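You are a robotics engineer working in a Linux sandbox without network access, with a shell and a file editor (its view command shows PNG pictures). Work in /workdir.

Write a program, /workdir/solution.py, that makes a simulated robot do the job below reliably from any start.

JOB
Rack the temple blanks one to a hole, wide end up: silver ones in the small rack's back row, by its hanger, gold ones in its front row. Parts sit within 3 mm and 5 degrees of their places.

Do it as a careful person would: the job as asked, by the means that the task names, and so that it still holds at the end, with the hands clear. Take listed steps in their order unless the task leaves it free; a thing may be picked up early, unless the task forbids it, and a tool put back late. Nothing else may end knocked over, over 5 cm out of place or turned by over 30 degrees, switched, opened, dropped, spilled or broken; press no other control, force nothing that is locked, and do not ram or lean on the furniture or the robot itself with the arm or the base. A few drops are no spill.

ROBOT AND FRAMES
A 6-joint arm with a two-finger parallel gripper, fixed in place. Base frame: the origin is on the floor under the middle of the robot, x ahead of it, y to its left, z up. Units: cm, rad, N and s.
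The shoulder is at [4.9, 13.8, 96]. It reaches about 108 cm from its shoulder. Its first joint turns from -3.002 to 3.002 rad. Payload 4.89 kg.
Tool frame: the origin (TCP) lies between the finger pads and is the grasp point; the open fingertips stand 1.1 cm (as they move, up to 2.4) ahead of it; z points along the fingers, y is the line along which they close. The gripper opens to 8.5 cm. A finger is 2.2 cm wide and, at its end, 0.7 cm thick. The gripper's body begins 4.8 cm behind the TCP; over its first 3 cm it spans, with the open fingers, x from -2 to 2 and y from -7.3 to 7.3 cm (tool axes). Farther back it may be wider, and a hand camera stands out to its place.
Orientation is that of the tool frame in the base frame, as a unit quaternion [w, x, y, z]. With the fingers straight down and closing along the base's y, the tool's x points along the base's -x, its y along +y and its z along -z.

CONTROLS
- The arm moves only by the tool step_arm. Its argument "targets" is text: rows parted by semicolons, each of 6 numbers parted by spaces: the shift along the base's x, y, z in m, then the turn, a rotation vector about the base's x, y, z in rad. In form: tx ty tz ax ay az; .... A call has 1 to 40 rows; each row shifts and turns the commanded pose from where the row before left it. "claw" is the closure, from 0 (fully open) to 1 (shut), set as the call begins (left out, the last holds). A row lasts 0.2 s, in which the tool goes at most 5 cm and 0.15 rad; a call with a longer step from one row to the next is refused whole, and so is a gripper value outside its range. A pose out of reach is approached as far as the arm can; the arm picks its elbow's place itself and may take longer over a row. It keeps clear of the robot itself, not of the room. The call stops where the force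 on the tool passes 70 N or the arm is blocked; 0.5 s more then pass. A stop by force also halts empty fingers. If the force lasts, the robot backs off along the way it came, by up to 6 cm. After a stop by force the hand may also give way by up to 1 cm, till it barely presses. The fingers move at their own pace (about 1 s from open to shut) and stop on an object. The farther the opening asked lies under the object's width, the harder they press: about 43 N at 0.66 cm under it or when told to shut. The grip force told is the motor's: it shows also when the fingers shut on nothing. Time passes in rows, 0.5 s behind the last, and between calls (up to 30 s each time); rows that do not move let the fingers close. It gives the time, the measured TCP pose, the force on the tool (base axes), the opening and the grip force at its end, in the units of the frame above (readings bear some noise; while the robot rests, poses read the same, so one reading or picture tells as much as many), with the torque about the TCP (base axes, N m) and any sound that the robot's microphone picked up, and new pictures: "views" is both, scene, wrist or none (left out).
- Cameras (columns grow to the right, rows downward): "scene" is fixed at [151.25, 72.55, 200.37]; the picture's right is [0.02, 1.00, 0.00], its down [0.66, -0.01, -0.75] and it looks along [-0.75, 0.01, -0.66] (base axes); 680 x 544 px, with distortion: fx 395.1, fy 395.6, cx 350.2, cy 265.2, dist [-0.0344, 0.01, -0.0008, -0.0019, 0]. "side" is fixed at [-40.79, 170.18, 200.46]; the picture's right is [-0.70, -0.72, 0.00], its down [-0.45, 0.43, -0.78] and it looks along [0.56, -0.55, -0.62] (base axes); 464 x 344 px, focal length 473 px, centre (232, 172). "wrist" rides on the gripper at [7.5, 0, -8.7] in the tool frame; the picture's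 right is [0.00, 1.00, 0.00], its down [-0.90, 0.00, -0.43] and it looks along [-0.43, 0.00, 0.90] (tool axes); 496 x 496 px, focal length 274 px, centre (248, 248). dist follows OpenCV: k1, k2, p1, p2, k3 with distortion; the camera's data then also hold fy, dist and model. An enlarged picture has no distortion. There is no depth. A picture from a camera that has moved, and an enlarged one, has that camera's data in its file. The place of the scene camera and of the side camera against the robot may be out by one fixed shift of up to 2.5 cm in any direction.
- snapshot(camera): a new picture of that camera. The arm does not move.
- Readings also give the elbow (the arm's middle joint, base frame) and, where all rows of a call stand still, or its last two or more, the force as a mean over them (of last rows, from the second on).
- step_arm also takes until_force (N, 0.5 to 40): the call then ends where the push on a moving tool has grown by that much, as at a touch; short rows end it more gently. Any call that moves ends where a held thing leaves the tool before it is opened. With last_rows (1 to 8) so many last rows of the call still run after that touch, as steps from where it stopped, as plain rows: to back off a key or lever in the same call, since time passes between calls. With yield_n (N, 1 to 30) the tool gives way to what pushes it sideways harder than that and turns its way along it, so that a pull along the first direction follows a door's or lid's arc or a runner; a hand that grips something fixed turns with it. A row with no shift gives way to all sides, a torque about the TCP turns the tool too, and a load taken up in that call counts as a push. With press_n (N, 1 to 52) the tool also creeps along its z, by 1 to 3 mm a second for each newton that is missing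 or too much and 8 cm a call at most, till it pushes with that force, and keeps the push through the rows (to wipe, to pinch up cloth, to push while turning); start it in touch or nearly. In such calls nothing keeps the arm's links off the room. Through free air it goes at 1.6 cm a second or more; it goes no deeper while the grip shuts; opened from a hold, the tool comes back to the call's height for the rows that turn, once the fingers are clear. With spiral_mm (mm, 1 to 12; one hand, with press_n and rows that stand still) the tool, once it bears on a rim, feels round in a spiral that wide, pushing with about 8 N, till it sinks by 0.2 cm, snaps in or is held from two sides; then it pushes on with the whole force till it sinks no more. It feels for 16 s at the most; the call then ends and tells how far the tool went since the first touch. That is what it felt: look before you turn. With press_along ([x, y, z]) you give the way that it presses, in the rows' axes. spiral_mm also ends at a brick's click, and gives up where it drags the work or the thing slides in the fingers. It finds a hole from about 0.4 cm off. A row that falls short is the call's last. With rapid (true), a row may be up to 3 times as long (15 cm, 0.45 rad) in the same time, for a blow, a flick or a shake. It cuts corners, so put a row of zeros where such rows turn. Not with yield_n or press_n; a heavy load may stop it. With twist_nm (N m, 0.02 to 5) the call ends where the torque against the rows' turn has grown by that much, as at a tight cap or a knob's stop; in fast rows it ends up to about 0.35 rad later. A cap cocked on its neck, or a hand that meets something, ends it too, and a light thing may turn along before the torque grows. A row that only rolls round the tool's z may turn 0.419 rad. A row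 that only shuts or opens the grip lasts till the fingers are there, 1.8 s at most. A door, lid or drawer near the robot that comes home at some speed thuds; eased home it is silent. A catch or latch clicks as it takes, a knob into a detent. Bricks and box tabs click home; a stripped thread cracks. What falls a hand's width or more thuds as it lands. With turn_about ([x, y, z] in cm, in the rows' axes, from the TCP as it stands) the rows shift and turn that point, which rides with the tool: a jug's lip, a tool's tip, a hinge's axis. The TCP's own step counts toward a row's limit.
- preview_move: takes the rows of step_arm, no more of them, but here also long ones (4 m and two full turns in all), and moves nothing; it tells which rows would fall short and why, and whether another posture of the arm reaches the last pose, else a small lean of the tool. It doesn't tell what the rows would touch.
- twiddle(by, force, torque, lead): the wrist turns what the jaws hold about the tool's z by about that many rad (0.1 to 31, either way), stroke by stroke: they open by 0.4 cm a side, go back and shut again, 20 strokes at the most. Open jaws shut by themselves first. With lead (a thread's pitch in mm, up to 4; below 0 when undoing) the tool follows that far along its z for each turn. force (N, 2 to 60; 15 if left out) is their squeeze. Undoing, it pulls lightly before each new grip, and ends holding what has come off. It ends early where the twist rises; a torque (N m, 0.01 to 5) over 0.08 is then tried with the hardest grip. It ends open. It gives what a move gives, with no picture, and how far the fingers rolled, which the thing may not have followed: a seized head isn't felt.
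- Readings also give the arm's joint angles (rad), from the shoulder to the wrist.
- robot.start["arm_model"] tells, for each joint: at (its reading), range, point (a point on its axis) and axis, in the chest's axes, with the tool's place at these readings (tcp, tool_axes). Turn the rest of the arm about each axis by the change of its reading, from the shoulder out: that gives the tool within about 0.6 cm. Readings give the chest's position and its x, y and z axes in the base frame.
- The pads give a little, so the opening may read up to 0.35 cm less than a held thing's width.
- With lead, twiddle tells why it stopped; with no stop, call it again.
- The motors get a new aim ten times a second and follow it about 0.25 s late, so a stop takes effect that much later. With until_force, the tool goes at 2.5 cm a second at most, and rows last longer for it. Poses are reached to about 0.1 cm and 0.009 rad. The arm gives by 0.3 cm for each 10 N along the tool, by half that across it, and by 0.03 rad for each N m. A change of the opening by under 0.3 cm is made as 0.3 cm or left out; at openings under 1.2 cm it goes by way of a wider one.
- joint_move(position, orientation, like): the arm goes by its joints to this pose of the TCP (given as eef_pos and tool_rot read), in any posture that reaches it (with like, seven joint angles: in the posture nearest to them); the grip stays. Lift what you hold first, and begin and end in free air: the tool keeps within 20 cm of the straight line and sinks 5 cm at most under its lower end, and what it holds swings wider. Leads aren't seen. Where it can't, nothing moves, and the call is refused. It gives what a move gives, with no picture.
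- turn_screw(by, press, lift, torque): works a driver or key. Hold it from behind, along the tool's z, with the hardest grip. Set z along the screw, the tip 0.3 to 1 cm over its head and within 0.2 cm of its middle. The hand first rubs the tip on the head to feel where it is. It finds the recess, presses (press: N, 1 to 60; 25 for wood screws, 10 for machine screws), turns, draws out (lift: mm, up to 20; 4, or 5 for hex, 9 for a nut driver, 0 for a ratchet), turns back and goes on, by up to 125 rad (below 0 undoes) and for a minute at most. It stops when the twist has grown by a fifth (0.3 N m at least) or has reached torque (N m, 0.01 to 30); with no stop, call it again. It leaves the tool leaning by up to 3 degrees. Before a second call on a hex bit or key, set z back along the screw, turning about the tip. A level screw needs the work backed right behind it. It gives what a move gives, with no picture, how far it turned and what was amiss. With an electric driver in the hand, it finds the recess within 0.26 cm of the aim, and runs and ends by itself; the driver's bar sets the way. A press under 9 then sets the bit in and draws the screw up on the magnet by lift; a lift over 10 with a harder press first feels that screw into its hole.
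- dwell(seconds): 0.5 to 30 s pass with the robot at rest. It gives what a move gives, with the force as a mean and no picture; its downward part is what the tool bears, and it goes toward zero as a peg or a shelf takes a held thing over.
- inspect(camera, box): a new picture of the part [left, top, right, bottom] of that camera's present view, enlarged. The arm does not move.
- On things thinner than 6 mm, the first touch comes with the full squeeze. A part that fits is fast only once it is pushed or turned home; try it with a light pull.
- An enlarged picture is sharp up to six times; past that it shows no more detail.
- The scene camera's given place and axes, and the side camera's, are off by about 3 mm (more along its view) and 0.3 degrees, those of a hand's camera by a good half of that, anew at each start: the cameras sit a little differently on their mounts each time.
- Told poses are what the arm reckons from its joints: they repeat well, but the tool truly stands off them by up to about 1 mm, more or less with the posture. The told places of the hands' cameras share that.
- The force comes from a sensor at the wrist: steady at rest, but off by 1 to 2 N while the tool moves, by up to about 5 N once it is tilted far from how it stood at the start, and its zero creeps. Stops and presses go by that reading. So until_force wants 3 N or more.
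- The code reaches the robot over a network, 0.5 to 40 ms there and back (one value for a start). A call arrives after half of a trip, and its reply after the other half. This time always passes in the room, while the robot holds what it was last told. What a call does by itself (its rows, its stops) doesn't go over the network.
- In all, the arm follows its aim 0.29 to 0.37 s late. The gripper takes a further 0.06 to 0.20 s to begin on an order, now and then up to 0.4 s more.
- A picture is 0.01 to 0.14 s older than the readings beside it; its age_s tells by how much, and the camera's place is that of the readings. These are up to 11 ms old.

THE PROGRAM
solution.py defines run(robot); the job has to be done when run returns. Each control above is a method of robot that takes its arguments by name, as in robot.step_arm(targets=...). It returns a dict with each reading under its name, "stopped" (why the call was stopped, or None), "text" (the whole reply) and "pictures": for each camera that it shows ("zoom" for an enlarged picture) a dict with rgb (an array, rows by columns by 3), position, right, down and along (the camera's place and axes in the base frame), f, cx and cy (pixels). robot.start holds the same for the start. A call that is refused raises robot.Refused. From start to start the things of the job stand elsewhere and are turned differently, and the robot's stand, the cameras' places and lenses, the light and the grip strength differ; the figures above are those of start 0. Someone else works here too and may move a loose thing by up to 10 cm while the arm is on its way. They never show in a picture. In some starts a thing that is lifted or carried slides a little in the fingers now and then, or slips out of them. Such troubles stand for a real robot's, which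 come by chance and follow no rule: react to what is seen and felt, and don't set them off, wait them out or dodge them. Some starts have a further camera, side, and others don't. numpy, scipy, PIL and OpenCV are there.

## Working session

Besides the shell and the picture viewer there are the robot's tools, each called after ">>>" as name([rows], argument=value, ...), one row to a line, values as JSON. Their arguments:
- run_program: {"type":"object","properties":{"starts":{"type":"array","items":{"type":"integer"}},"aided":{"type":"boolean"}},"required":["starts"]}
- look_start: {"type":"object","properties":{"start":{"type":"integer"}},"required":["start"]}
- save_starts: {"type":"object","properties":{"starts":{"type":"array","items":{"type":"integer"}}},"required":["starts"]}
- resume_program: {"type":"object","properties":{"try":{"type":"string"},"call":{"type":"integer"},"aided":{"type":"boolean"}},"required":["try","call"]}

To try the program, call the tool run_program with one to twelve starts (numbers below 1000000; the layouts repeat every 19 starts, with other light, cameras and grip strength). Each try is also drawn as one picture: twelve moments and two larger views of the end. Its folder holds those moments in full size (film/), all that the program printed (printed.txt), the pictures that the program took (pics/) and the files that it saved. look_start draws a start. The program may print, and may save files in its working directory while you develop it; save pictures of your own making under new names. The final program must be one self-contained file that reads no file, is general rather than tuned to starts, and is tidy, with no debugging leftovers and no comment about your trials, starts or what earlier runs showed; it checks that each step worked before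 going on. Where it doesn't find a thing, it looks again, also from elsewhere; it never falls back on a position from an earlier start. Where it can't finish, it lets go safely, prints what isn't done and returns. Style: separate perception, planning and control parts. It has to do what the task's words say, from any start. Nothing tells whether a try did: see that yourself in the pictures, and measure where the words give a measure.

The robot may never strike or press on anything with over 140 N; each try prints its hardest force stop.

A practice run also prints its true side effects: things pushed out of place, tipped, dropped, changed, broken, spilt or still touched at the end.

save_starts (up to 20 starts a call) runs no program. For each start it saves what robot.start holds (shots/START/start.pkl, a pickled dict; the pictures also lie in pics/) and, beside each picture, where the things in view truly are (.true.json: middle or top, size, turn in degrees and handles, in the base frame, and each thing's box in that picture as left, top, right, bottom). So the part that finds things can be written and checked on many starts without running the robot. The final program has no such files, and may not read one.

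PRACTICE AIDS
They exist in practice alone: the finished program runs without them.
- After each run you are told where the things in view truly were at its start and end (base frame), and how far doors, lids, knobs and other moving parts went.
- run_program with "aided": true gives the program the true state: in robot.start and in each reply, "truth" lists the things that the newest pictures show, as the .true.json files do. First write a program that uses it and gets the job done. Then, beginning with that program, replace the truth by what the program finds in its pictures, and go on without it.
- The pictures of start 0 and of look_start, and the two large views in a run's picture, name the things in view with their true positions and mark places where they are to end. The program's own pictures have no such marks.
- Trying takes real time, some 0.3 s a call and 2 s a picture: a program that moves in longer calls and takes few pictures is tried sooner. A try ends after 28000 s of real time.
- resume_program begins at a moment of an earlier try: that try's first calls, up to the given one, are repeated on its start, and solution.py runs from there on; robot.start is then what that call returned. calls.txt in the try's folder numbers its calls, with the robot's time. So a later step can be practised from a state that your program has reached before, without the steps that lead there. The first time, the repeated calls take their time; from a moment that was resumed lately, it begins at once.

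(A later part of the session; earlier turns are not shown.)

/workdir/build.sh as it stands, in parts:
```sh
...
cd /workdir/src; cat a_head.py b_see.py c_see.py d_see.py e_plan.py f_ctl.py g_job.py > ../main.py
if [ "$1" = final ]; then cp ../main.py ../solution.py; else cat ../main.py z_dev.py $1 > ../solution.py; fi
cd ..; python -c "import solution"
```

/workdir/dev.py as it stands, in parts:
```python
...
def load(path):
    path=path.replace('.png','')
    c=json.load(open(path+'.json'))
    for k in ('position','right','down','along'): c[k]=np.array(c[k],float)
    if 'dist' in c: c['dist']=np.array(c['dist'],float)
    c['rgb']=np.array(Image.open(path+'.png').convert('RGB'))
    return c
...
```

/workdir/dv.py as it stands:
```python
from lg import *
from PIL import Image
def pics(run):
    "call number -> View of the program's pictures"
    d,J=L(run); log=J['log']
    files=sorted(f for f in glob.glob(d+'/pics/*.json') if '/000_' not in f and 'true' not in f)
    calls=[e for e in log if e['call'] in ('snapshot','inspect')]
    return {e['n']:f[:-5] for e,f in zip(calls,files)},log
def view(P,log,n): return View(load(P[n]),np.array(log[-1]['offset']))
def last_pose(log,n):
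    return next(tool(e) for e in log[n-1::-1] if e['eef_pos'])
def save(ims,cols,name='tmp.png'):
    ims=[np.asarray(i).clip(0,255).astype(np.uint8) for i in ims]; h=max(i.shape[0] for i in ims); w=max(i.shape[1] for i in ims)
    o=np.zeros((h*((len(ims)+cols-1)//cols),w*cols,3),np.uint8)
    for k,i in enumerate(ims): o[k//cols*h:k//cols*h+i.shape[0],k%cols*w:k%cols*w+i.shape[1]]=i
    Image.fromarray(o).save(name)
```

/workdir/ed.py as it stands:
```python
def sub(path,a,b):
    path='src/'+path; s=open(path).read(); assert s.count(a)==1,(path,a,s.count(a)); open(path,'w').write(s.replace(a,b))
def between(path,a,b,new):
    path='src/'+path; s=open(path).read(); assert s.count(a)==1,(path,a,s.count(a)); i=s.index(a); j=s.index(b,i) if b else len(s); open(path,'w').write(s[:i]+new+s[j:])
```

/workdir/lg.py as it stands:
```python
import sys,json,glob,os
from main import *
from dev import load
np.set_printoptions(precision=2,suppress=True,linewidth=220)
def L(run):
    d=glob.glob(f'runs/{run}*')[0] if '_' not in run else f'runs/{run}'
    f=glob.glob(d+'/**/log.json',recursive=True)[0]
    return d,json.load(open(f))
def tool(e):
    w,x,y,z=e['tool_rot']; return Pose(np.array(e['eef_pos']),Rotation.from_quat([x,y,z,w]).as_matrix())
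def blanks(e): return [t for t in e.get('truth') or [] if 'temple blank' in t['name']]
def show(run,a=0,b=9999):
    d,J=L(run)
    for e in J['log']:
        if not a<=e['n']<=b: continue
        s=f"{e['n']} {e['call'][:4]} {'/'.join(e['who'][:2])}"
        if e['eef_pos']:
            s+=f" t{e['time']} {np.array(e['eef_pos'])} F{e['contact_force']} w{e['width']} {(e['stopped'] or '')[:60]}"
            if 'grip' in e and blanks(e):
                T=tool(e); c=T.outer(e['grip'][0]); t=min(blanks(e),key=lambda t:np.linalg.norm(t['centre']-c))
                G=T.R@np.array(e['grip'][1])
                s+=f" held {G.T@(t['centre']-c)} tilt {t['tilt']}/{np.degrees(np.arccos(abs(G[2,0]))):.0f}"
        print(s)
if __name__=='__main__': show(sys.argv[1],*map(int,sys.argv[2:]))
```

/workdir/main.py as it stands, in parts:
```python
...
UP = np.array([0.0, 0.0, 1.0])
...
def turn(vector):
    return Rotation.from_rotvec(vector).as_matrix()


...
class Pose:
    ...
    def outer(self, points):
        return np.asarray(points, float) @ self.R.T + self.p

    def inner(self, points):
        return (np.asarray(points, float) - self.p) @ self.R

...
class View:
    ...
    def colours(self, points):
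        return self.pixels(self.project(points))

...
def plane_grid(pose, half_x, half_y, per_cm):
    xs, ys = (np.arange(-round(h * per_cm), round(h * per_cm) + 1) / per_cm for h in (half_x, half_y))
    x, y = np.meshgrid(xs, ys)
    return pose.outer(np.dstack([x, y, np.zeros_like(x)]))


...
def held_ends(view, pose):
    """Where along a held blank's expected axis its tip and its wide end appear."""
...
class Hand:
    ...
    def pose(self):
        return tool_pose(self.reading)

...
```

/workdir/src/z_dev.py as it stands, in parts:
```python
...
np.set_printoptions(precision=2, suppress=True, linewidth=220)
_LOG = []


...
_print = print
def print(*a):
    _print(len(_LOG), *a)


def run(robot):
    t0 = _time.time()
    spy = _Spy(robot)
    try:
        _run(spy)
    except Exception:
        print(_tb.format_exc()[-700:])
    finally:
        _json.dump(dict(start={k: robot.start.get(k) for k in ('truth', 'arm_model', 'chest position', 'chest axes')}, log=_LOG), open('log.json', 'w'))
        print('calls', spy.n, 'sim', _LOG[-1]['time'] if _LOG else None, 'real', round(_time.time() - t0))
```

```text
407 Setback: a blank has turned in the fingers.
420 Setback: a blank has turned in the fingers.
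433 Setback: a blank has turned in the fingers.
461 Setback: a blank has turned in the fingers.
474 Setback: a blank has turned in the fingers.
487 Setback: a blank has turned in the fingers.
500 Setback: a blank has turned in the fingers.
513 Setback: a blank has turned in the fingers.
526 Setback: a blank has turned in the fingers.
539 Setback: a blank has turned in the fingers.
552 Setback: a blank has turned in the fingers.
565 Setback: a blank has turned in the fingers.
578 Setback: a blank has turned in the fingers.
591 Setback: a blank has turned in the fingers.
595 Not done: 3 holes of the silver row are empty.
595 Not done: 7 holes of the gold row are empty.
595 calls 595 sim 1135.3 real 1407

start 29: the program ran to its end; ended at 1261 s after 627 calls; force stops 0; side effects: none; picture: runs/011_start29/film.png
truly, at the start (base frame, cm): silver temple blank middle [41.1, 64.9, 78.1], turned -65.0 degrees; gold temple blank middle [42.1, 62.2, 78.1], turned -61.0 degrees; gold temple blank middle [43.8, 59.2, 78.1], turned -64.0 degrees; silver temple blank middle [45.3, 56.6, 78.1], turned -63.0 degrees; gold temple blank middle [46.5, 53.6, 78.1], turned -62.0 degrees; silver temple blank middle [48.3, 50.7, 78.1], turned -65.0 degrees; silver temple blank middle [49.5, 48.1, 78.1], turned -61.0 degrees; gold temple blank middle [78.8, 35.9, 78.1], turned -56.0 degrees; silver temple blank middle [80.4, 32.8, 78.1], turned -59.0 degrees; gold temple blank middle [82.1, 30.3, 78.1], turned -58.0 degrees; silver temple blank middle [83.9, 27.7, 78.1], turned -57.0 degrees; silver temple blank middle [85.4, 24.6, 78.1], turned -60.0 degrees; gold temple blank middle [87.2, 22.3, 78.1], turned -56.0 degrees; gold temple blank middle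 [89.0, 19.3, 78.1], turned -60.0 degrees; ribbed board middle [45.2, 56.4, 77.0], turned -63.0 degrees
truly, at the end (base frame, cm): silver temple blank middle [71.0, 44.4, 83.2], turned -94.0 degrees; silver temple blank middle [72.1, 43.3, 83.2], turned -93.0 degrees; silver temple blank middle [73.6, 42.3, 83.2], turned -92.0 degrees; gold temple blank middle [78.8, 35.9, 78.1], turned -56.0 degrees; silver temple blank middle [69.7, 45.5, 83.2], turned 87.0 degrees; gold temple blank middle [82.0, 30.4, 78.1], turned -60.0 degrees; silver temple blank middle [68.5, 46.6, 83.2], turned -94.0 degrees; silver temple blank middle [67.4, 47.7, 83.2], turned 86.0 degrees; gold temple blank middle [87.2, 22.3, 78.1], turned -56.0 degrees; gold temple blank middle [89.0, 19.3, 78.1], turned -60.0 degrees; small coating rack middle [68.7, 44.0, 91.2], turned -43.0 degrees; ribbed board middle [45.2, 56.4, 77.0], turned -63.0 degrees; ribbed board middle [83.8, 27.5, 77.0], turned -58.0 degrees; stained cotton rag middle [85.4, 66.1, 76.3], its own corners [[60.9, 63.3, 76.7], [86.7, 43.3, 76.4], [107.7, 68.3, 76.5], [81.8, 88.3, 76.3]], 100% lying open; sponge middle [95.4, 41.8, 77.6]
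34 Setback: a blank has turned in the fingers.
45 Setback: a blank slipped out of the fingers.
59 Setback: a blank has turned in the fingers.
112 Setback: a blank has turned in the fingers.
125 Setback: a blank has turned in the fingers.
138 Setback: a blank has turned in the fingers.
148 Setback: a blank slipped out of the fingers.
155 Setback: a blank is not as it seemed.
164 Setback: a blank has turned in the fingers.
177 Setback: a blank has turned in the fingers.
190 Setback: a blank has turned in the fingers.
203 Setback: a blank has turned in the fingers.
216 Setback: a blank has turned in the fingers.
229 Setback: a blank has turned in the fingers.
242 Setback: a blank has turned in the fingers.
255 Setback: a blank has turned in the fingers.
268 Setback: a blank has turned in the fingers.
281 Setback: a blank has turned in the fingers.
292 Setback: a blank slipped out of the fingers.
317 Setback: a blank has turned in the fingers.
340 Setback: a blank is not where it was.
343 Setback: there is no clear way for the arm.
361 Setback: a blank has turned in the fingers.
374 Setback: a blank has turned in the fingers.
387 Setback: a blank has turned in the fingers.
400 Setback: a blank has turned in the fingers.
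413 Setback: a blank has turned in the fingers.
426 Setback: a blank has turned in the fingers.
439 Setback: a blank has turned in the fingers.
452 Setback: a blank has turned in the fingers.
465 Setback: a blank has turned in the fingers.
478 Setback: a blank has turned in the fingers.
491 Setback: a blank has turned in the fingers.
528 Setback: a blank has turned in the fingers.
541 Setback: a blank has turned in the fingers.
554 Setback: a blank has turned in the fingers.
565 Setback: a blank slipped out of the fingers.
597 Setback: a blank has turned in the fingers.
610 Setback: a blank has turned in the fingers.
623 Setback: a blank has turned in the fingers.
627 Not done: 2 holes of the silver row are empty.
627 Not done: 7 holes of the gold row are empty.
627 calls 627 sim 1261.0 real 1520

start 30: the program ran to its end; ended at 1525 s after 711 calls; force stops 0; side effects: none; picture: runs/011_start30/film.png
truly, at the start (base frame, cm): silver temple blank middle [46.5, 78.9, 78.1], turned -54.0 degrees; gold temple blank middle [48.0, 76.5, 78.1], turned -50.0 degrees; gold temple blank middle [50.2, 73.8, 78.1], turned -53.0 degrees; silver temple blank middle [52.2, 71.5, 78.1], turned -51.0 degrees; gold temple blank middle [53.9, 68.8, 78.1], turned -51.0 degrees; silver temple blank middle [56.3, 66.3, 78.1], turned -53.0 degrees; silver temple blank middle [58.0, 64.0, 78.1], turned -50.0 degrees; gold temple blank middle [76.4, 43.1, 78.1], turned -36.0 degrees; silver temple blank middle [78.9, 40.7, 78.1], turned -39.0 degrees; gold temple blank middle [81.4, 38.9, 78.1], turned -38.0 degrees; silver temple blank middle [84.0, 37.2, 78.1], turned -37.0 degrees; silver temple blank middle [86.5, 34.8, 78.1], turned -40.0 degrees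; gold temple blank middle [88.9, 33.2, 78.1], turned -36.0 degrees; gold temple blank middle [91.7, 31.0, 78.1], turned -40.0 degrees
truly, at the end (base frame, cm): silver temple blank middle [71.2, 56.9, 83.2], turned -95.0 degrees; gold temple blank middle [67.3, 53.0, 83.2], turned -100.0 degrees; gold temple blank middle [69.5, 50.7, 83.2], turned -100.0 degrees; silver temple blank middle [73.8, 54.8, 83.2], turned -97.0 degrees; gold temple blank middle [71.8, 48.4, 83.2], turned -100.0 degrees; silver temple blank middle [74.6, 53.5, 83.2], turned -97.0 degrees; silver temple blank middle [75.7, 52.4, 83.2], turned -95.0 degrees; gold temple blank middle [70.7, 49.6, 83.2], turned -100.0 degrees; silver temple blank middle [72.4, 55.8, 83.2], turned -95.0 degrees; gold temple blank middle [68.4, 51.8, 83.2], turned -100.0 degrees; silver temple blank middle [70.1, 58.0, 83.2], turned -94.0 degrees; silver temple blank middle [69.0, 59.2, 83.2], turned -95.0 degrees; gold temple blank middle [66.1, 54.1, 83.2], turned -100.0 degrees; gold temple blank middle [65.0, 55.2, 83.2], turned -100.0 degrees; small coating rack middle [71.2, 54.3, 91.2], turned -45.0 degrees; ribbed board middle [52.2, 71.6, 77.0], turned -52.0 degrees
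28 Setback: a blank has turned in the fingers.
65 Setback: a blank has turned in the fingers.
78 Setback: a blank has turned in the fingers.
91 Setback: a blank has turned in the fingers.
104 Setback: a blank has turned in the fingers.
141 Setback: a blank has turned in the fingers.
154 Setback: a blank has turned in the fingers.
167 Setback: a blank has turned in the fingers.
180 Setback: a blank has turned in the fingers.
193 Setback: a blank has turned in the fingers.
206 Setback: a blank has turned in the fingers.
219 Setback: a blank has turned in the fingers.
232 Setback: a blank has turned in the fingers.
245 Setback: a blank has turned in the fingers.
258 Setback: a blank has turned in the fingers.
271 Setback: a blank has turned in the fingers.
284 Setback: a blank has turned in the fingers.
297 Setback: a blank has turned in the fingers.
310 Setback: a blank has turned in the fingers.
323 Setback: a blank has turned in the fingers.
336 Setback: a blank has turned in the fingers.
349 Setback: a blank has turned in the fingers.
411 Setback: a blank has turned in the fingers.
424 Setback: a blank has turned in the fingers.
437 Setback: a blank has turned in the fingers.
450 Setback: a blank has turned in the fingers.
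463 Setback: a blank has turned in the fingers.
500 Setback: a blank has turned in the fingers.
711 The silver row is full.
711 The gold row is full.
711 calls 711 sim None real 1775

start 31: the program ran to its end; ended at 1087 s after 611 calls; force stops 0; side effects: none; picture: runs/011_start31/film.png
truly, at the start (base frame, cm): silver temple blank middle [36.0, 71.6, 78.1], turned -53.0 degrees; gold temple blank middle [37.6, 69.1, 78.1], turned -49.0 degrees; gold temple blank middle [39.9, 66.5, 78.1], turned -52.0 degrees; silver temple blank middle [41.9, 64.3, 78.1], turned -50.0 degrees; gold temple blank middle [43.6, 61.6, 78.1], turned -50.0 degrees; silver temple blank middle [46.0, 59.1, 78.1], turned -52.0 degrees; silver temple blank middle [47.8, 56.8, 78.1], turned -49.0 degrees; gold temple blank middle [67.1, 37.1, 78.1], turned -41.0 degrees; silver temple blank middle [69.4, 34.5, 78.1], turned -44.0 degrees; gold temple blank middle [71.7, 32.5, 78.1], turned -43.0 degrees; silver temple blank middle [74.1, 30.5, 78.1], turned -42.0 degrees; silver temple blank middle [76.4, 27.9, 78.1], turned -45.0 degrees; gold temple blank middle [78.7, 26.1, 78.1], turned -41.0 degrees; gold temple blank middle [81.3, 23.7, 78.1], turned -44.0 degrees
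truly, at the end (base frame, cm): silver temple blank middle [66.6, 54.7, 83.2], turned -91.0 degrees; gold temple blank middle [37.6, 69.1, 78.1], turned -49.0 degrees; gold temple blank middle [39.9, 66.5, 78.1], turned -52.0 degrees; silver temple blank middle [68.8, 52.4, 83.2], turned -90.0 degrees; silver temple blank middle [64.1, 56.9, 83.2], turned -95.0 degrees; silver temple blank middle [65.3, 55.7, 83.2], turned -95.0 degrees; gold temple blank middle [67.1, 37.1, 78.1], turned -41.0 degrees; silver temple blank middle [67.6, 53.5, 83.2], turned -95.0 degrees; gold temple blank middle [71.7, 32.5, 78.1], turned -40.0 degrees; silver temple blank middle [65.6, 36.6, 78.2], turned 112.0 degrees; silver temple blank middle [76.4, 27.9, 78.1], turned -44.0 degrees; gold temple blank middle [78.7, 26.1, 78.1], turned -41.0 degrees; gold temple blank middle [81.3, 23.7, 78.1], turned -44.0 degrees; small coating rack middle [64.2, 54.3, 91.2], turned -45.0 degrees; ribbed board middle [41.8, 64.1, 77.0], turned -51.0 degrees; stained cotton rag middle [81.9, 76.7, 76.3], its own corners [[57.4, 73.8, 76.7], [83.2, 53.9, 76.4], [104.2, 78.8, 76.5], [78.3, 98.9, 76.3]], 100% lying open
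34 Setback: a blank has turned in the fingers.
47 Setback: a blank has turned in the fingers.
75 Setback: a blank has turned in the fingers.
102 Setback: a blank has turned in the fingers.
115 Setback: a blank has turned in the fingers.
128 Setback: a blank has turned in the fingers.
141 Setback: a blank has turned in the fingers.
154 Setback: a blank has turned in the fingers.
167 Setback: a blank has turned in the fingers.
180 Setback: a blank has turned in the fingers.
191 Setback: a blank slipped out of the fingers.
223 Setback: a blank has turned in the fingers.
236 Setback: a blank has turned in the fingers.
249 Setback: a blank has turned in the fingers.
262 Setback: a blank has turned in the fingers.
275 Setback: a blank has turned in the fingers.
288 Setback: a blank has turned in the fingers.
301 Setback: a blank has turned in the fingers.
314 Setback: a blank has turned in the fingers.
327 Setback: a blank has turned in the fingers.
340 Setback: a blank has turned in the fingers.
353 Setback: a blank has turned in the fingers.
366 Setback: a blank has turned in the fingers.
379 Setback: a blank has turned in the fingers.
389 Setback: a blank slipped out of the fingers.
401 Setback: a blank has turned in the fingers.
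414 Setback: a blank has turned in the fingers.
427 Setback: a blank has turned in the fingers.
440 Setback: a blank has turned in the fingers.
453 Setback: a blank has turned in the fingers.
466 Setback: a blank has turned in the fingers.
479 Setback: a blank has turned in the fingers.
492 Setback: a blank has turned in the fingers.
505 Setback: a blank has turned in the fingers.
542 Setback: a blank has turned in the fingers.
555 Setback: a blank has turned in the fingers.
568 Setback: a blank has turned in the fingers.
581 Setback: a blank has turned in the fingers.
594 Setback: a blank has turned in the fingers.
607 Setback: a blank has turned in the fingers.
611 Not done: 3 holes of the silver row are empty.
611 Not done: 7 holes of the gold row are empty.
611 calls 611 sim 1086.8 real 1297

start 32: the program ran to its end; ended at 1186 s after 632 calls; force stops 0; side effects: none; picture: runs/011_start32/film.png
truly, at the start (base frame, cm): silver temple blank middle [37.7, 60.2, 78.1], turned -33.0 degrees; gold temple blank middle [39.9, 58.5, 78.1], turned -29.0 degrees; gold temple blank middle [43.0, 56.7, 78.1], turned -33.0 degrees; silver temple blank middle [45.7, 55.3, 78.1], turned -31.0 degrees; gold temple blank middle [48.2, 53.4, 78.1], turned -31.0 degrees; silver temple blank middle [51.3, 51.9, 78.1], turned -33.0 degrees; silver temple blank middle [53.7, 50.3, 78.1], turned -29.0 degrees; gold temple blank middle [74.6, 32.8, 78.1], turned -53.0 degrees; silver temple blank middle [76.3, 29.8, 78.1], turned -56.0 degrees; gold temple blank middle [78.2, 27.3, 78.1], turned -54.0 degrees; silver temple blank middle [80.2, 24.9, 78.1], turned -54.0 degrees; silver temple blank middle [81.9, 21.9, 78.1], turned -56.0 degrees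; gold temple blank middle [83.8, 19.7, 78.1], turned -53.0 degrees; gold temple blank middle [85.8, 16.8, 78.1], turned -56.0 degrees
truly, at the end (base frame, cm): silver temple blank middle [72.5, 41.8, 83.2], turned -97.0 degrees; gold temple blank middle [39.9, 58.5, 78.1], turned -29.0 degrees; gold temple blank middle [43.0, 56.7, 78.1], turned -33.0 degrees; silver temple blank middle [71.0, 42.8, 83.2], turned -96.0 degrees; gold temple blank middle [48.2, 53.4, 78.1], turned -31.0 degrees; silver temple blank middle [69.9, 43.9, 83.2], turned -95.0 degrees; silver temple blank middle [67.6, 46.2, 83.2], turned -95.0 degrees; gold temple blank middle [74.6, 32.8, 78.1], turned -53.0 degrees; silver temple blank middle [69.1, 45.2, 83.2], turned -97.0 degrees; gold temple blank middle [78.2, 27.3, 78.1], turned -55.0 degrees; silver temple blank middle [46.9, 47.5, 77.6], turned 59.0 degrees; silver temple blank middle [81.9, 21.9, 78.1], turned -56.0 degrees; gold temple blank middle [83.8, 19.7, 78.1], turned -53.0 degrees; gold temple blank middle [85.8, 16.8, 78.1], turned -56.0 degrees; small coating rack middle [67.6, 43.6, 91.2], turned -45.0 degrees; ribbed board middle [45.7, 55.2, 77.0], turned -31.0 degrees
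19 Setback: a blank has turned in the fingers.
32 Setback: a blank has turned in the fingers.
45 Setback: a blank has turned in the fingers.
58 Setback: a blank has turned in the fingers.
90 Setback: a blank has turned in the fingers.
101 Setback: a blank has turned in the fingers.
118 Setback: a blank has turned in the fingers.
131 Setback: a blank has turned in the fingers.
161 Setback: a blank has turned in the fingers.
174 Setback: a blank has turned in the fingers.
187 Setback: a blank has turned in the fingers.
200 Setback: a blank has turned in the fingers.
229 Setback: a blank has turned in the fingers.
254 Setback: a blank slipped out of the fingers.
268 Setback: a blank has turned in the fingers.
281 Setback: a blank has turned in the fingers.
294 Setback: a blank has turned in the fingers.
307 Setback: a blank has turned in the fingers.
320 Setback: a blank has turned in the fingers.
333 Setback: a blank has turned in the fingers.
346 Setback: a blank has turned in the fingers.
364 Setback: a blank did not go into its hole.
377 Setback: a blank has turned in the fingers.
390 Setback: a blank has turned in the fingers.
403 Setback: a blank has turned in the fingers.
416 Setback: a blank has turned in the fingers.
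429 Setback: a blank has turned in the fingers.
442 Setback: a blank has turned in the fingers.
455 Setback: a blank has turned in the fingers.
468 Setback: a blank has turned in the fingers.
481 Setback: a blank has turned in the fingers.
494 Setback: a blank has turned in the fingers.
507 Setback: a blank has turned in the fingers.
550 Setback: a blank has turned in the fingers.
563 Setback: a blank has turned in the fingers.
576 Setback: a blank has turned in the fingers.
589 Setback: a blank has turned in the fingers.
602 Setback: a blank has turned in the fingers.
615 Setback: a blank has turned in the fingers.
628 Setback: a blank has turned in the fingers.
632 Not done: 2 holes of the silver row are empty.
632 Not done: 7 holes of the gold row are empty.
632 calls 632 sim 1186.3 real 1417

start 34: the program ran to its end; ended at 1065 s after 649 calls; force stops 0; side effects: none; picture: runs/011_start34/film.png
truly, at the start (base frame, cm): silver temple blank middle [32.7, 63.3, 78.1], turned -40.0 degrees; gold temple blank middle [34.8, 61.2, 78.1], turned -36.0 degrees; gold temple blank middle [37.6, 59.2, 78.1], turned -40.0 degrees; silver temple blank middle [40.1, 57.4, 78.1], turned -38.0 degrees; gold temple blank middle [42.3, 55.2, 78.1], turned -38.0 degrees; silver temple blank middle [45.2, 53.3, 78.1], turned -40.0 degrees; silver temple blank middle [47.4, 51.5, 78.1], turned -36.0 degrees; gold temple blank middle [67.0, 30.4, 78.1], turned -29.0 degrees; silver temple blank middle [69.8, 28.3, 78.1], turned -32.0 degrees; gold temple blank middle [72.5, 26.8, 78.1], turned -31.0 degrees; silver temple blank middle [75.3, 25.3, 78.1], turned -30.0 degrees; silver temple blank middle [78.0, 23.3, 78.1], turned -33.0 degrees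; gold temple blank middle [80.6, 22.0, 78.1], turned -29.0 degrees; gold temple blank middle [83.6, 20.2, 78.1], turned -33.0 degrees; ribbed board middle [40.0, 57.3, 77.0], turned -38.0 degrees; small coating rack middle [64.2, 47.2, 91.2], turned -45.0 degrees
truly, at the end (base frame, cm): silver temple blank middle [66.4, 47.5, 83.2], turned -95.0 degrees; gold temple blank middle [34.8, 61.2, 78.1], turned -36.0 degrees; gold temple blank middle [37.6, 59.2, 78.1], turned -40.0 degrees; silver temple blank middle [67.5, 46.4, 83.2], turned -95.0 degrees; gold temple blank middle [42.3, 55.2, 78.1], turned -38.0 degrees; silver temple blank middle [68.7, 45.3, 83.2], turned -91.0 degrees; silver temple blank middle [64.1, 49.8, 83.2], turned -94.0 degrees; gold temple blank middle [68.3, 30.2, 78.1], turned 176.0 degrees; silver temple blank middle [65.3, 48.6, 83.2], turned -95.0 degrees; gold temple blank middle [72.8, 26.5, 78.1], turned -39.0 degrees; silver temple blank middle [63.1, 50.9, 83.2], turned 85.0 degrees; silver temple blank middle [68.4, 24.8, 78.2], turned 168.0 degrees; gold temple blank middle [80.6, 22.0, 78.1], turned -29.0 degrees; small coating rack middle [64.2, 47.2, 91.2], turned -45.0 degrees; ribbed board middle [40.0, 57.3, 77.0], turned -38.0 degrees; ribbed board middle [75.3, 25.1, 77.0], turned -31.0 degrees
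34 Setback: a blank has turned in the fingers.
61 Setback: a blank has turned in the fingers.
103 Setback: a blank has turned in the fingers.
116 Setback: a blank has turned in the fingers.
129 Setback: a blank has turned in the fingers.
142 Setback: a blank has turned in the fingers.
155 Setback: a blank has turned in the fingers.
168 Setback: a blank has turned in the fingers.
181 Setback: a blank has turned in the fingers.
194 Setback: a blank has turned in the fingers.
207 Setback: a blank has turned in the fingers.
220 Setback: a blank has turned in the fingers.
233 Setback: a blank has turned in the fingers.
246 Setback: a blank has turned in the fingers.
257 Setback: a blank slipped out of the fingers.
269 Setback: a blank slipped out of the fingers.
300 Setback: a blank is not where it was.
318 Setback: a blank has turned in the fingers.
331 Setback: a blank has turned in the fingers.
344 Setback: a blank has turned in the fingers.
357 Setback: a blank has turned in the fingers.
397 Setback: a blank has turned in the fingers.
410 Setback: a blank has turned in the fingers.
423 Setback: a blank has turned in the fingers.
436 Setback: a blank has turned in the fingers.
447 Setback: a blank slipped out of the fingers.
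500 Setback: a blank has turned in the fingers.
513 Setback: a blank has turned in the fingers.
526 Setback: a blank has turned in the fingers.
537 Setback: a blank slipped out of the fingers.
579 Setback: a blank is not where it was.
611 Setback: there is no clear way for the arm.
649 Setback: there is no clear way for the arm.
649 Setback: there is no clear way for the arm.
649 Setback: there is no clear way for the arm.
649 Setback: there is no clear way for the arm.
649 Setback: there is no clear way for the arm.
649 Setback: there is no clear way for the arm.
649 Setback: there is no clear way for the arm.
649 Setback: there is no clear way for the arm.
649 Not done: 1 holes of the silver row are empty.
649 Not done: 7 holes of the gold row are empty.
649 calls 649 sim None real 1336

start 37: the program ran to its end; ended at 1005 s after 545 calls; force stops 0; side effects: none; picture: runs/011_start37/film.png
truly, at the start (base frame, cm): silver temple blank middle [31.4, 63.4, 78.1], turned -29.0 degrees; gold temple blank middle [33.8, 61.8, 78.1], turned -25.0 degrees; gold temple blank middle [36.9, 60.2, 78.1], turned -29.0 degrees; silver temple blank middle [39.7, 59.0, 78.1], turned -27.0 degrees; gold temple blank middle [42.4, 57.3, 78.1], turned -27.0 degrees; silver temple blank middle [45.5, 56.0, 78.1], turned -29.0 degrees; silver temple blank middle [48.1, 54.6, 78.1], turned -25.0 degrees; gold temple blank middle [68.1, 33.1, 78.1], turned -35.0 degrees; silver temple blank middle [70.7, 30.7, 78.1], turned -38.0 degrees; gold temple blank middle [73.2, 29.0, 78.1], turned -37.0 degrees; silver temple blank middle [75.8, 27.2, 78.1], turned -36.0 degrees; silver temple blank middle [78.3, 24.9, 78.1], turned -39.0 degrees; gold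 temple blank middle [80.8, 23.4, 78.1], turned -35.0 degrees; gold temple blank middle [83.6, 21.2, 78.1], turned -39.0 degrees; ribbed board middle [39.7, 58.9, 77.0], turned -27.0 degrees; small coating rack middle [60.6, 43.7, 91.2], turned -45.0 degrees
truly, at the end (base frame, cm): silver temple blank middle [65.2, 41.7, 83.2], turned -95.0 degrees; gold temple blank middle [33.8, 61.7, 78.1], turned -25.0 degrees; gold temple blank middle [36.9, 60.2, 78.1], turned -29.0 degrees; silver temple blank middle [64.2, 42.9, 83.2], turned -95.0 degrees; gold temple blank middle [42.4, 57.2, 78.1], turned -27.0 degrees; silver temple blank middle [45.5, 56.0, 78.1], turned -29.0 degrees; silver temple blank middle [48.1, 54.6, 78.1], turned -25.0 degrees; gold temple blank middle [68.1, 33.1, 78.1], turned -35.0 degrees; silver temple blank middle [70.7, 30.7, 78.1], turned -38.0 degrees; gold temple blank middle [73.2, 29.0, 78.1], turned -37.0 degrees; silver temple blank middle [75.8, 27.2, 78.1], turned -36.0 degrees; silver temple blank middle [78.3, 24.9, 78.1], turned -39.0 degrees; gold temple blank middle [80.8, 23.4, 78.1], turned -35.0 degrees; gold temple blank middle [83.6, 21.2, 78.1], turned -39.0 degrees; small coating rack middle [60.6, 43.7, 91.2], turned -45.0 degrees; ribbed board middle [75.8, 27.0, 77.0], turned -37.0 degrees
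19 Setback: a blank has turned in the fingers.
32 Setback: a blank has turned in the fingers.
45 Setback: a blank has turned in the fingers.
58 Setback: a blank has turned in the fingers.
71 Setback: a blank has turned in the fingers.
84 Setback: a blank has turned in the fingers.
97 Setback: a blank has turned in the fingers.
110 Setback: a blank has turned in the fingers.
123 Setback: a blank has turned in the fingers.
136 Setback: a blank has turned in the fingers.
149 Setback: a blank has turned in the fingers.
162 Setback: a blank has turned in the fingers.
175 Setback: a blank has turned in the fingers.
188 Setback: a blank has turned in the fingers.
201 Setback: a blank has turned in the fingers.
214 Setback: a blank has turned in the fingers.
227 Setback: a blank has turned in the fingers.
240 Setback: a blank has turned in the fingers.
253 Setback: a blank has turned in the fingers.
266 Setback: a blank has turned in the fingers.
279 Setback: a blank has turned in the fingers.
292 Setback: a blank has turned in the fingers.
305 Setback: a blank has turned in the fingers.
318 Setback: a blank has turned in the fingers.
331 Setback: a blank has turned in the fingers.
359 Setback: a blank has turned in the fingers.
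372 Setback: a blank has turned in the fingers.
385 Setback: a blank has turned in the fingers.
398 Setback: a blank has turned in the fingers.
411 Setback: a blank has turned in the fingers.
424 Setback: a blank has turned in the fingers.
437 Setback: a blank has turned in the fingers.
450 Setback: a blank has turned in the fingers.
463 Setback: a blank has turned in the fingers.
476 Setback: a blank has turned in the fingers.
489 Setback: a blank has turned in the fingers.
502 Setback: a blank has turned in the fingers.
515 Setback: a blank has turned in the fingers.
528 Setback: a blank has turned in the fingers.
541 Setback: a blank has turned in the fingers.
545 Not done: 6 holes of the silver row are empty.
545 Not done: 7 holes of the gold row are empty.
545 calls 545 sim 1005.2 real 1195
```

```bash
cd /workdir && python - <<'E'
from ed import *
sub('z_dev.py',"    _print(len(_LOG), *a)\n","    _SAID.append((len(_LOG), ' '.join(map(str, a))))\n")
sub('z_dev.py',"_LOG = []\n","_LOG, _SAID = [], []\n")
sub('z_dev.py',"log=_LOG)","log=_LOG, said=_SAID)")
sub('z_dev.py',"        print(_tb.format_exc()[-700:])","        _print(_tb.format_exc()[-700:])")
between('z_dev.py',"        print('calls'",None,"""        groups = {}
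        for n, text in _SAID:
            if 'is full' not in text: groups.setdefault(text.replace('Setback: ', '').replace('a blank ', ''), []).append(n)
        _print('; '.join(f'{k} x{len(v)} {v[:3]}' for k, v in groups.items()), 'real', round(_time.time() - t0))
""")
E
cat > t_over.py <<'E'
from dv import *
import pickle
def gather(pat,name):
    D=[]
    for p in sorted(glob.glob(f'runs/{pat}*')):
        run=os.path.basename(p); P,log=pics(run); seen={}
        for n in P:
            e=log[n-1]
            if e['who'][:2]==['zoom','insert']:
                k=len(e['filled']); seen[k]=seen.get(k,0)+1
                if seen[k]>3: continue
                v=view(P,log,n); v.rgb=v.rgb.astype(np.uint8); T=last_pose(log,n); g=Pose(*map(np.array,e['grip'])); G=T@g
                B=blanks(e); t=min(B,key=lambda t:np.linalg.norm(t['centre']-G.p))
                D.append((run[-2:],n,k,v,T,g,G.inner(t['centre']),t['tilt']))
    pickle.dump(D,open(name,'wb'))
def loadD(name='over.pkl'):
    D=pickle.load(open(name,'rb'))
    for d in D: d[3].rgb=d[3].rgb.astype(np.float32)
    return D
if __name__=='__main__':
    gather('011','over.pkl'); D=loadD(); print(len(D))
    R=np.array([held_ends(v,T@g) for _,_,_,v,T,g,_,_ in D])+[5.2,-5.2]
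    print(np.percentile(R,[5,25,50,75,95],axis=0).T)
    ims=[]
    for i in np.random.RandomState(0).permutation(len(D))[:14]:
        run,n,k,v,T,g,o,tilt=D[i]; G=T@g
        im=v.colours(plane_grid(Pose(G.p,G.R@turn(UP*np.pi/2)),1.0,7,40)).copy()
        for s,c in ((-5.2,(255,0,0)),(5.2,(255,0,0)),(R[i,0]-5.2,(0,255,0)),(R[i,1]+5.2,(0,255,0))):
            im[int((7-s)*40),slice(0,14) if c[0] else slice(-14,None)]=c
        ims.append(im)
    save(ims,14)
E
python t_over.py
```

```text
168
[[-0.56 -0.48 -0.4   0.12  0.34]
 [-0.02  0.04  0.08  0.12  0.18]]
```

View /workdir/tmp.png

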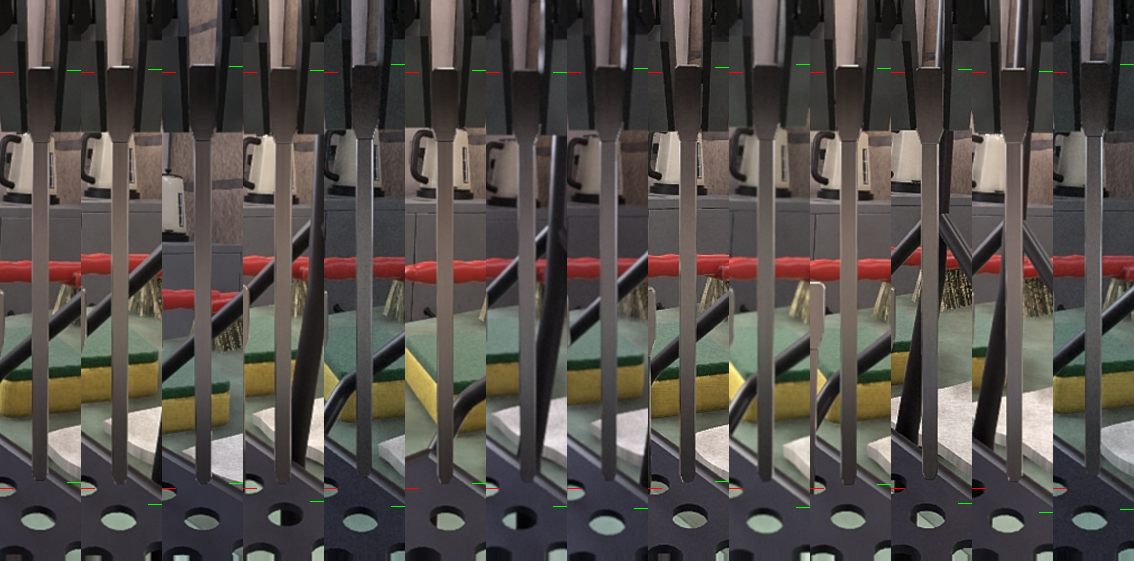

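```bash
cd /workdir && cat > t_o2.py <<'E'
from t_over import *
def ends(view,pose,K=5,F=0.09,dbg=False):
    step=0.02; s=np.arange(6.5,-7,-step)
    strip=pose.outer([[[x,t,0.0] for x in s] for t in np.linspace(-0.1,0.1,5)])
    shade=gaussian_filter1d(np.log(view.colours(strip).mean(0)+40),0.05/step,axis=0)
    jump=np.pad(np.linalg.norm(shade[12:]-shade[:-12],axis=1),6)
    shaft=s<2.5
    noise=np.median(jump[shaft&(s>-4)])
    k=np.flatnonzero(shaft&(jump>max(F,K*noise)))
    k=k[0] if len(k) else len(s)-20
    while jump[k+1]>jump[k]: k+=1
    return s[k]+5.2,s[np.where(s>4.2,jump,0).argmax()]-5.2,noise,jump[k],jump[shaft&(s>-4.4)].max()
D=loadD(); H=pickle.load(open('hov.pkl','rb'))
for d in H: d[2].rgb=d[2].rgb.astype(np.float32)
for K,F in ((3,0.08),(4,0.1),(4,0.13),(3,0.16)):
    R=np.array([ends(v,T@g,K,F) for _,_,_,v,T,g,_,_ in D]); R2=np.array([ends(v,T@g,K,F) for _,_,v,T,g,_ in H])
    for r in (R,R2):
        d=r[:,0]-r[:,1]; print(K,F,np.percentile(d,[1,5,25,50,75,95,99]),(d>0.3).sum(),(d<-0.2).sum())
for r in (R,R2): print(np.percentile(r,[0,1,5,50,95,99,100],axis=0).T)
R=np.array([ends(v,T@g,4,0.13) for _,_,_,v,T,g,_,_ in D])
for d,r in zip(D,R):
    if abs(r[0]-r[1]-0.05)>0.15: print(d[:3],r,d[6],d[7])
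O=np.array([d[6] for d in D]); print(np.median(O,0),O.std(0),np.corrcoef(O[:,0],R[:,1])[0,1])
E
python t_o2.py
```

```text
3 0.08 [-0.55 -0.04  0.02  0.18  1.73  2.71  5.1 ] 80 5
3 0.08 [-0.1  -0.04  0.04  0.1   0.32  6.4   7.42] 53 1
4 0.1 [-0.61 -0.56 -0.02  0.08  0.55  2.38  2.63] 48 20
4 0.1 [-0.14 -0.04  0.04  0.08  0.18  2.72  4.72] 24 1
4 0.13 [-0.63 -0.56 -0.04  0.04  0.16  1.39  2.57] 27 27
4 0.13 [-0.18 -0.08  0.02  0.08  0.14  0.56  4.62] 17 2
3 0.16 [-0.65 -0.6  -0.38  0.    0.12  1.03  2.57] 13 45
3 0.16 [-0.44 -0.1   0.02  0.08  0.14  0.54  4.62] 17 5
[[-0.6  -0.59 -0.49  0.12  1.09  2.63  2.64]
 [-0.08 -0.05 -0.02  0.08  0.18  0.23  0.38]
 [ 0.01  0.01  0.01  0.03  0.04  0.05  0.05]
 [ 0.16  0.17  0.18  0.32  0.91  0.95  0.99]
 [ 0.06  0.06  0.07  0.09  0.18  0.33  0.36]]
[[-0.36 -0.24 -0.06  0.18  0.52  4.68  4.84]
 [-0.32 -0.1  -0.06  0.1   0.22  0.24  0.3 ]
 [ 0.01  0.01  0.01  0.02  0.03  0.04  0.15]
 [ 0.16  0.16  0.18  0.52  0.98  1.15  1.21]
 [ 0.03  0.03  0.04  0.06  0.13  0.32  0.83]]
('19', 208, 4) [1.32 0.   0.02 0.15 0.15] [0.02 0.03 0.03] 3
('19', 387, 6) [-0.4   0.08  0.02  0.65  0.11] [0.16 0.02 0.08] 3
('19', 400, 6) [-0.36  0.1   0.02  0.66  0.08] [ 0.17 -0.07  0.05] 3
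('19', 463, 7) [0.9  0.14 0.01 0.14 0.14] [ 0.08 -0.03  0.14] 3
('19', 510, 9) [0.46 0.12 0.02 0.15 0.11] [ 0.06 -0.03  0.12] 3
('19', 533, 10) [0.6  0.1  0.01 0.15 0.12] [ 0.04 -0.02  0.13] 3
('19', 556, 11) [0.98 0.16 0.01 0.13 0.13] [0.16 0.03 0.14] 3
('19', 580, 12) [0.66 0.18 0.01 0.13 0.11] [ 0.17 -0.02  0.17] 3
('23', 204, 5) [-0.34  0.08  0.02  0.89  0.1 ] [-0.03 -0.01  0.04] 3
('23', 359, 6) [-0.36  0.04  0.02  0.79  0.07] [-0.05  0.04  0.17] 3
('23', 550, 7) [0.78 0.38 0.02 0.15 0.15] [-0.02  0.03  0.04] 3
('23', 565, 7) [1.22 0.1  0.02 0.18 0.18] [-0.05 -0.07  0.25] 3
('23', 588, 8) [1.88 0.04 0.02 0.15 0.15] [-0.03 -0.03  0.06] 3
('23', 670, 11) [0.54 0.12 0.01 0.13 0.11] [-0.06 -0.03  0.13] 3
('26', 298, 4) [-0.38  0.1   0.03  0.63  0.07] [ 0.11 -0.06  0.08] 2
('26', 324, 4) [-0.48  0.08  0.02  0.94  0.06] [ 0.09 -0.05  0.06] 3
('27', 348, 2) [-0.38  0.1   0.04  0.71  0.08] [-0.02  0.08  0.06] 3
('28', 134, 3) [-0.36  0.1   0.04  0.84  0.09] [ 0.04 -0.04  0.03] 3
('28', 474, 4) [0.24 0.02 0.03 0.13 0.08] [-0.06 -0.02 -0.03] 3
('29', 361, 4) [-0.06  0.06  0.03  0.17  0.1 ] [0.03 0.   0.27] 3
('29', 554, 5) [-0.48  0.04  0.03  0.8   0.08] [-0.02  0.04  0.16] 3
('30', 28, 0) [-0.38  0.18  0.04  0.81  0.09] [0.11 0.04 0.08] 3
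('30', 41, 0) [0.36 0.14 0.03 0.26 0.11] [0.13 0.05 0.03] 3
('30', 65, 1) [-0.46  0.2   0.03  0.71  0.1 ] [ 0.2  -0.    0.17] 3
('30', 78, 1) [-0.38  0.16  0.03  0.75  0.08] [0.19 0.02 0.06] 3
('30', 91, 1) [-0.42  0.18  0.04  0.73  0.1 ] [0.17 0.01 0.06] 3
('30', 141, 2) [-0.4   0.16  0.03  0.69  0.11] [0.22 0.04 0.16] 3
('30', 154, 2) [-0.42  0.16  0.04  0.7   0.09] [ 0.12  0.04 -0.02] 3
('30', 167, 2) [-0.38  0.08  0.03  0.7   0.1 ] [0.18 0.05 0.09] 2
('30', 386, 3) [0.34 0.1  0.03 0.14 0.1 ] [0.14 0.07 0.12] 2
('30', 424, 4) [-0.38  0.18  0.03  0.74  0.09] [0.13 0.04 0.18] 3
('30', 437, 4) [-0.48  0.14  0.04  0.76  0.09] [0.15 0.08 0.01] 3
('30', 500, 5) [1.62 0.16 0.02 0.13 0.13] [0.14 0.02 0.1 ] 2
('30', 513, 5) [0.32 0.12 0.03 0.21 0.09] [ 0.1   0.03 -0.01] 3
('30', 537, 6) [0.32 0.1  0.02 0.26 0.09] [0.08 0.01 0.08] 3
('30', 634, 10) [1.08 0.04 0.02 0.13 0.13] [0.13 0.03 0.08] 3
('31', 542, 4) [-0.58  0.02  0.03  0.92  0.09] [-0.11 -0.    0.06] 3
('31', 555, 4) [-0.56  0.1   0.03  0.85  0.08] [-0.04 -0.02  0.18] 3
('32', 19, 0) [2.64 0.02 0.03 0.25 0.36] [-0.11  0.02 -0.13] 4
('32', 32, 0) [2.64 0.1  0.03 0.2  0.34] [ 0.05  0.04 -0.12] 3
('32', 45, 0) [2.2  0.16 0.03 0.16 0.27] [ 0.03  0.01 -0.04] 3
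('32', 90, 1) [0.44 0.08 0.03 0.18 0.11] [0.04 0.05 0.07] 3
('32', 118, 1) [0.42 0.06 0.03 0.14 0.11] [ 0.01 -0.    0.12] 3
('32', 161, 2) [0.52 0.14 0.03 0.15 0.12] [0.06 0.05 0.03] 3
('32', 187, 2) [1.48 0.1  0.04 0.2  0.32] [0.04 0.03 0.02] 3
('32', 229, 3) [-0.42  0.1   0.03  0.69  0.09] [0.04 0.06 0.19] 3
('32', 242, 3) [0.38 0.1  0.01 0.23 0.08] [0.07 0.03 0.03] 3
('32', 268, 4) [0.64 0.1  0.02 0.29 0.1 ] [ 0.07  0.01 -0.14] 4
('32', 281, 4) [-0.5   0.    0.02  0.94  0.08] [-0.04  0.04  0.17] 3
('32', 294, 4) [ 2.46 -0.02  0.02  0.13  0.13] [0.01 0.08 0.12] 3
('32', 550, 5) [ 1.44 -0.04  0.03  0.17  0.17] [-0.1   0.05 -0.15] 4
('32', 563, 5) [ 1.38 -0.02  0.02  0.24  0.24] [-0.11  0.05  0.03] 3
('32', 576, 5) [ 1.34 -0.02  0.02  0.2   0.2 ] [-0.1   0.05  0.15] 3
('34', 103, 4) [-0.38  0.    0.04  0.88  0.08] [0.16 0.02 0.03] 3
('34', 116, 4) [0.44 0.   0.03 0.16 0.06] [ 0.15 -0.04 -0.1 ] 4
('34', 129, 4) [-0.5   0.1   0.02  0.92  0.08] [0.21 0.02 0.07] 3
('34', 331, 5) [-0.48  0.02  0.02  0.71  0.09] [0.16 0.01 0.07] 4
('34', 344, 5) [-0.4   0.    0.03  0.7   0.09] [ 0.26 -0.04 -0.01] 3
('34', 397, 6) [0.42 0.14 0.02 0.19 0.09] [ 0.32 -0.02  0.04] 3
('34', 410, 6) [0.28 0.02 0.01 0.15 0.09] [0.21 0.01 0.03] 3
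('37', 19, 0) [ 2.62 -0.02  0.04  0.2   0.23] [-0.02  0.03  0.04] 3
('37', 372, 1) [-0.48 -0.04  0.03  0.77  0.12] [ 0.06 -0.04  0.07] 3
('37', 385, 1) [ 0.84 -0.02  0.04  0.22  0.22] [ 0.01 -0.    0.01] 3
[0.06 0.   0.08] [0.1  0.04 0.08] 0.4210887357642448
```

```bash
cd /workdir && cat > t_o3.py <<'E'
from dv import *
import pickle
if not os.path.exists('pair.pkl'):
    D=[]
    for p in sorted(glob.glob('runs/011*')):
        run=os.path.basename(p); P,log=pics(run); seen={}
        for n in P:
            e=log[n-1]
            if e['who'][:2]==['zoom','insert']:
                k=len(e['filled']); seen[k]=seen.get(k,0)+1
                if seen[k]>5: continue
                g=Pose(*map(np.array,e['grip'])); s=np.arange(6.5,-7,-0.02); out=[]
                for m in (n-2,n):
                    G=last_pose(log,m)@g
                    out.append(view(P,log,m).colours(G.outer([[[x,t,0.0] for x in s] for t in np.arange(-0.6,0.61,0.05)])).astype(np.uint8))
                t=min(blanks(e),key=lambda t:np.linalg.norm(t['centre']-G.p))
                D.append((run[-2:],n,k,out,G.inner(t['centre'])))
    pickle.dump(D,open('pair.pkl','wb'))
D=pickle.load(open('pair.pkl','rb')); s=np.arange(6.5,-7,-0.02)
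def jumps(im):
    shade=gaussian_filter1d(np.log(im[10:15].mean(0)+40),2.5,axis=0)
    return np.pad(np.linalg.norm(shade[12:]-shade[:-12],axis=1),6)
def first(jump,F):
    k=np.flatnonzero((s<2.5)&(jump>F)); k=k[0] if len(k) else len(s)-20
    while jump[k+1]>jump[k]: k+=1
    return s[k]+5.2-(s[np.where(s>4.2,jump,0).argmax()]-5.2)
if __name__=='__main__':
  J=[[jumps(im) for im in d[3]] for d in D]
  for name,f,Fs in (('hover',lambda j:j[0],(0.13,0.18,0.24,0.3)),('geo',lambda j:np.sqrt(j[0]*j[1]),(0.1,0.13,0.16,0.2))):
    for F in Fs:
        d=np.array([first(f(j),F) for j in J]); print(name,F,len(d),np.percentile(d,[1,5,25,50,75,95,99]),(d>0.28).sum(),(d<-0.14).sum())
  d=np.array([first(np.sqrt(j[0]*j[1]),0.15) for j in J]); ims=[]
  for i in np.flatnonzero((d>0.25)|(d<-0.14))[:24]:
    print(D[i][:3],d[i].round(2),D[i][4].round(1),end=' | ')
    im=np.concatenate([np.transpose(x[:,470:],(1,0,2)) for x in D[i][3]],1).astype(float)*1.7
    im[115,:4]=(255,0,0); ims.append(cv2.resize(im,(100,205)))
  save(ims,12)
E
python t_o3.py
```

```text
hover 0.13 225 [-0.24 -0.12  0.02  0.08  0.16  2.14  6.97] 29 8
hover 0.18 225 [-0.35 -0.18  0.02  0.08  0.14  0.34  2.99] 16 16
hover 0.24 225 [-0.36 -0.26 -0.02  0.06  0.12  0.24  2.28] 9 24
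hover 0.3 225 [-0.59 -0.35 -0.06  0.04  0.12  0.2   0.36] 7 36
geo 0.1 225 [-0.12 -0.06  0.02  0.08  0.16  1.6   2.83] 22 1
geo 0.13 225 [-0.14 -0.08  0.02  0.08  0.16  0.4   2.1 ] 15 2
geo 0.16 225 [-0.4  -0.1   0.02  0.08  0.14  0.26  1.23] 9 6
geo 0.2 225 [-0.58 -0.48  0.    0.06  0.14  0.26  0.79] 9 23
('23', 359, 6) -0.32 [-0.1  0.   0.2] | ('23', 670, 11) -0.16 [-0.1 -0.   0.1] | ('26', 166, 3) 0.26 [ 0.1 -0.  -0.2] | ('27', 85, 0) 0.26 [-0.1  0.1 -0. ] | ('32', 19, 0) 1.84 [-0.1  0.  -0.1] | ('32', 32, 0) 1.68 [ 0.1  0.  -0.1] | ('32', 45, 0) 0.28 [ 0.  0. -0.] | ('32', 71, 0) 0.3 [ 0.   0.1 -0. ] | ('32', 90, 1) 0.34 [0.  0.1 0.1] | ('32', 131, 1) 0.26 [ 0.1 -0.   0.1] | ('32', 187, 2) 0.9 [0. 0. 0.] | ('32', 200, 2) 1.46 [0.1 0.  0.1] | ('32', 213, 2) 0.26 [0.1 0.1 0. ] | ('32', 268, 4) 0.46 [ 0.1  0.  -0.1] | ('32', 294, 4) 0.26 [0.  0.1 0.1] | ('32', 550, 5) -0.38 [-0.1  0.1 -0.2] | ('32', 602, 5) 1.3 [-0.2  0.  -0.5] | ('34', 116, 4) 0.4 [ 0.1 -0.  -0.1] | ('37', 45, 0) -0.28 [-0.  -0.   0.1] | 
```

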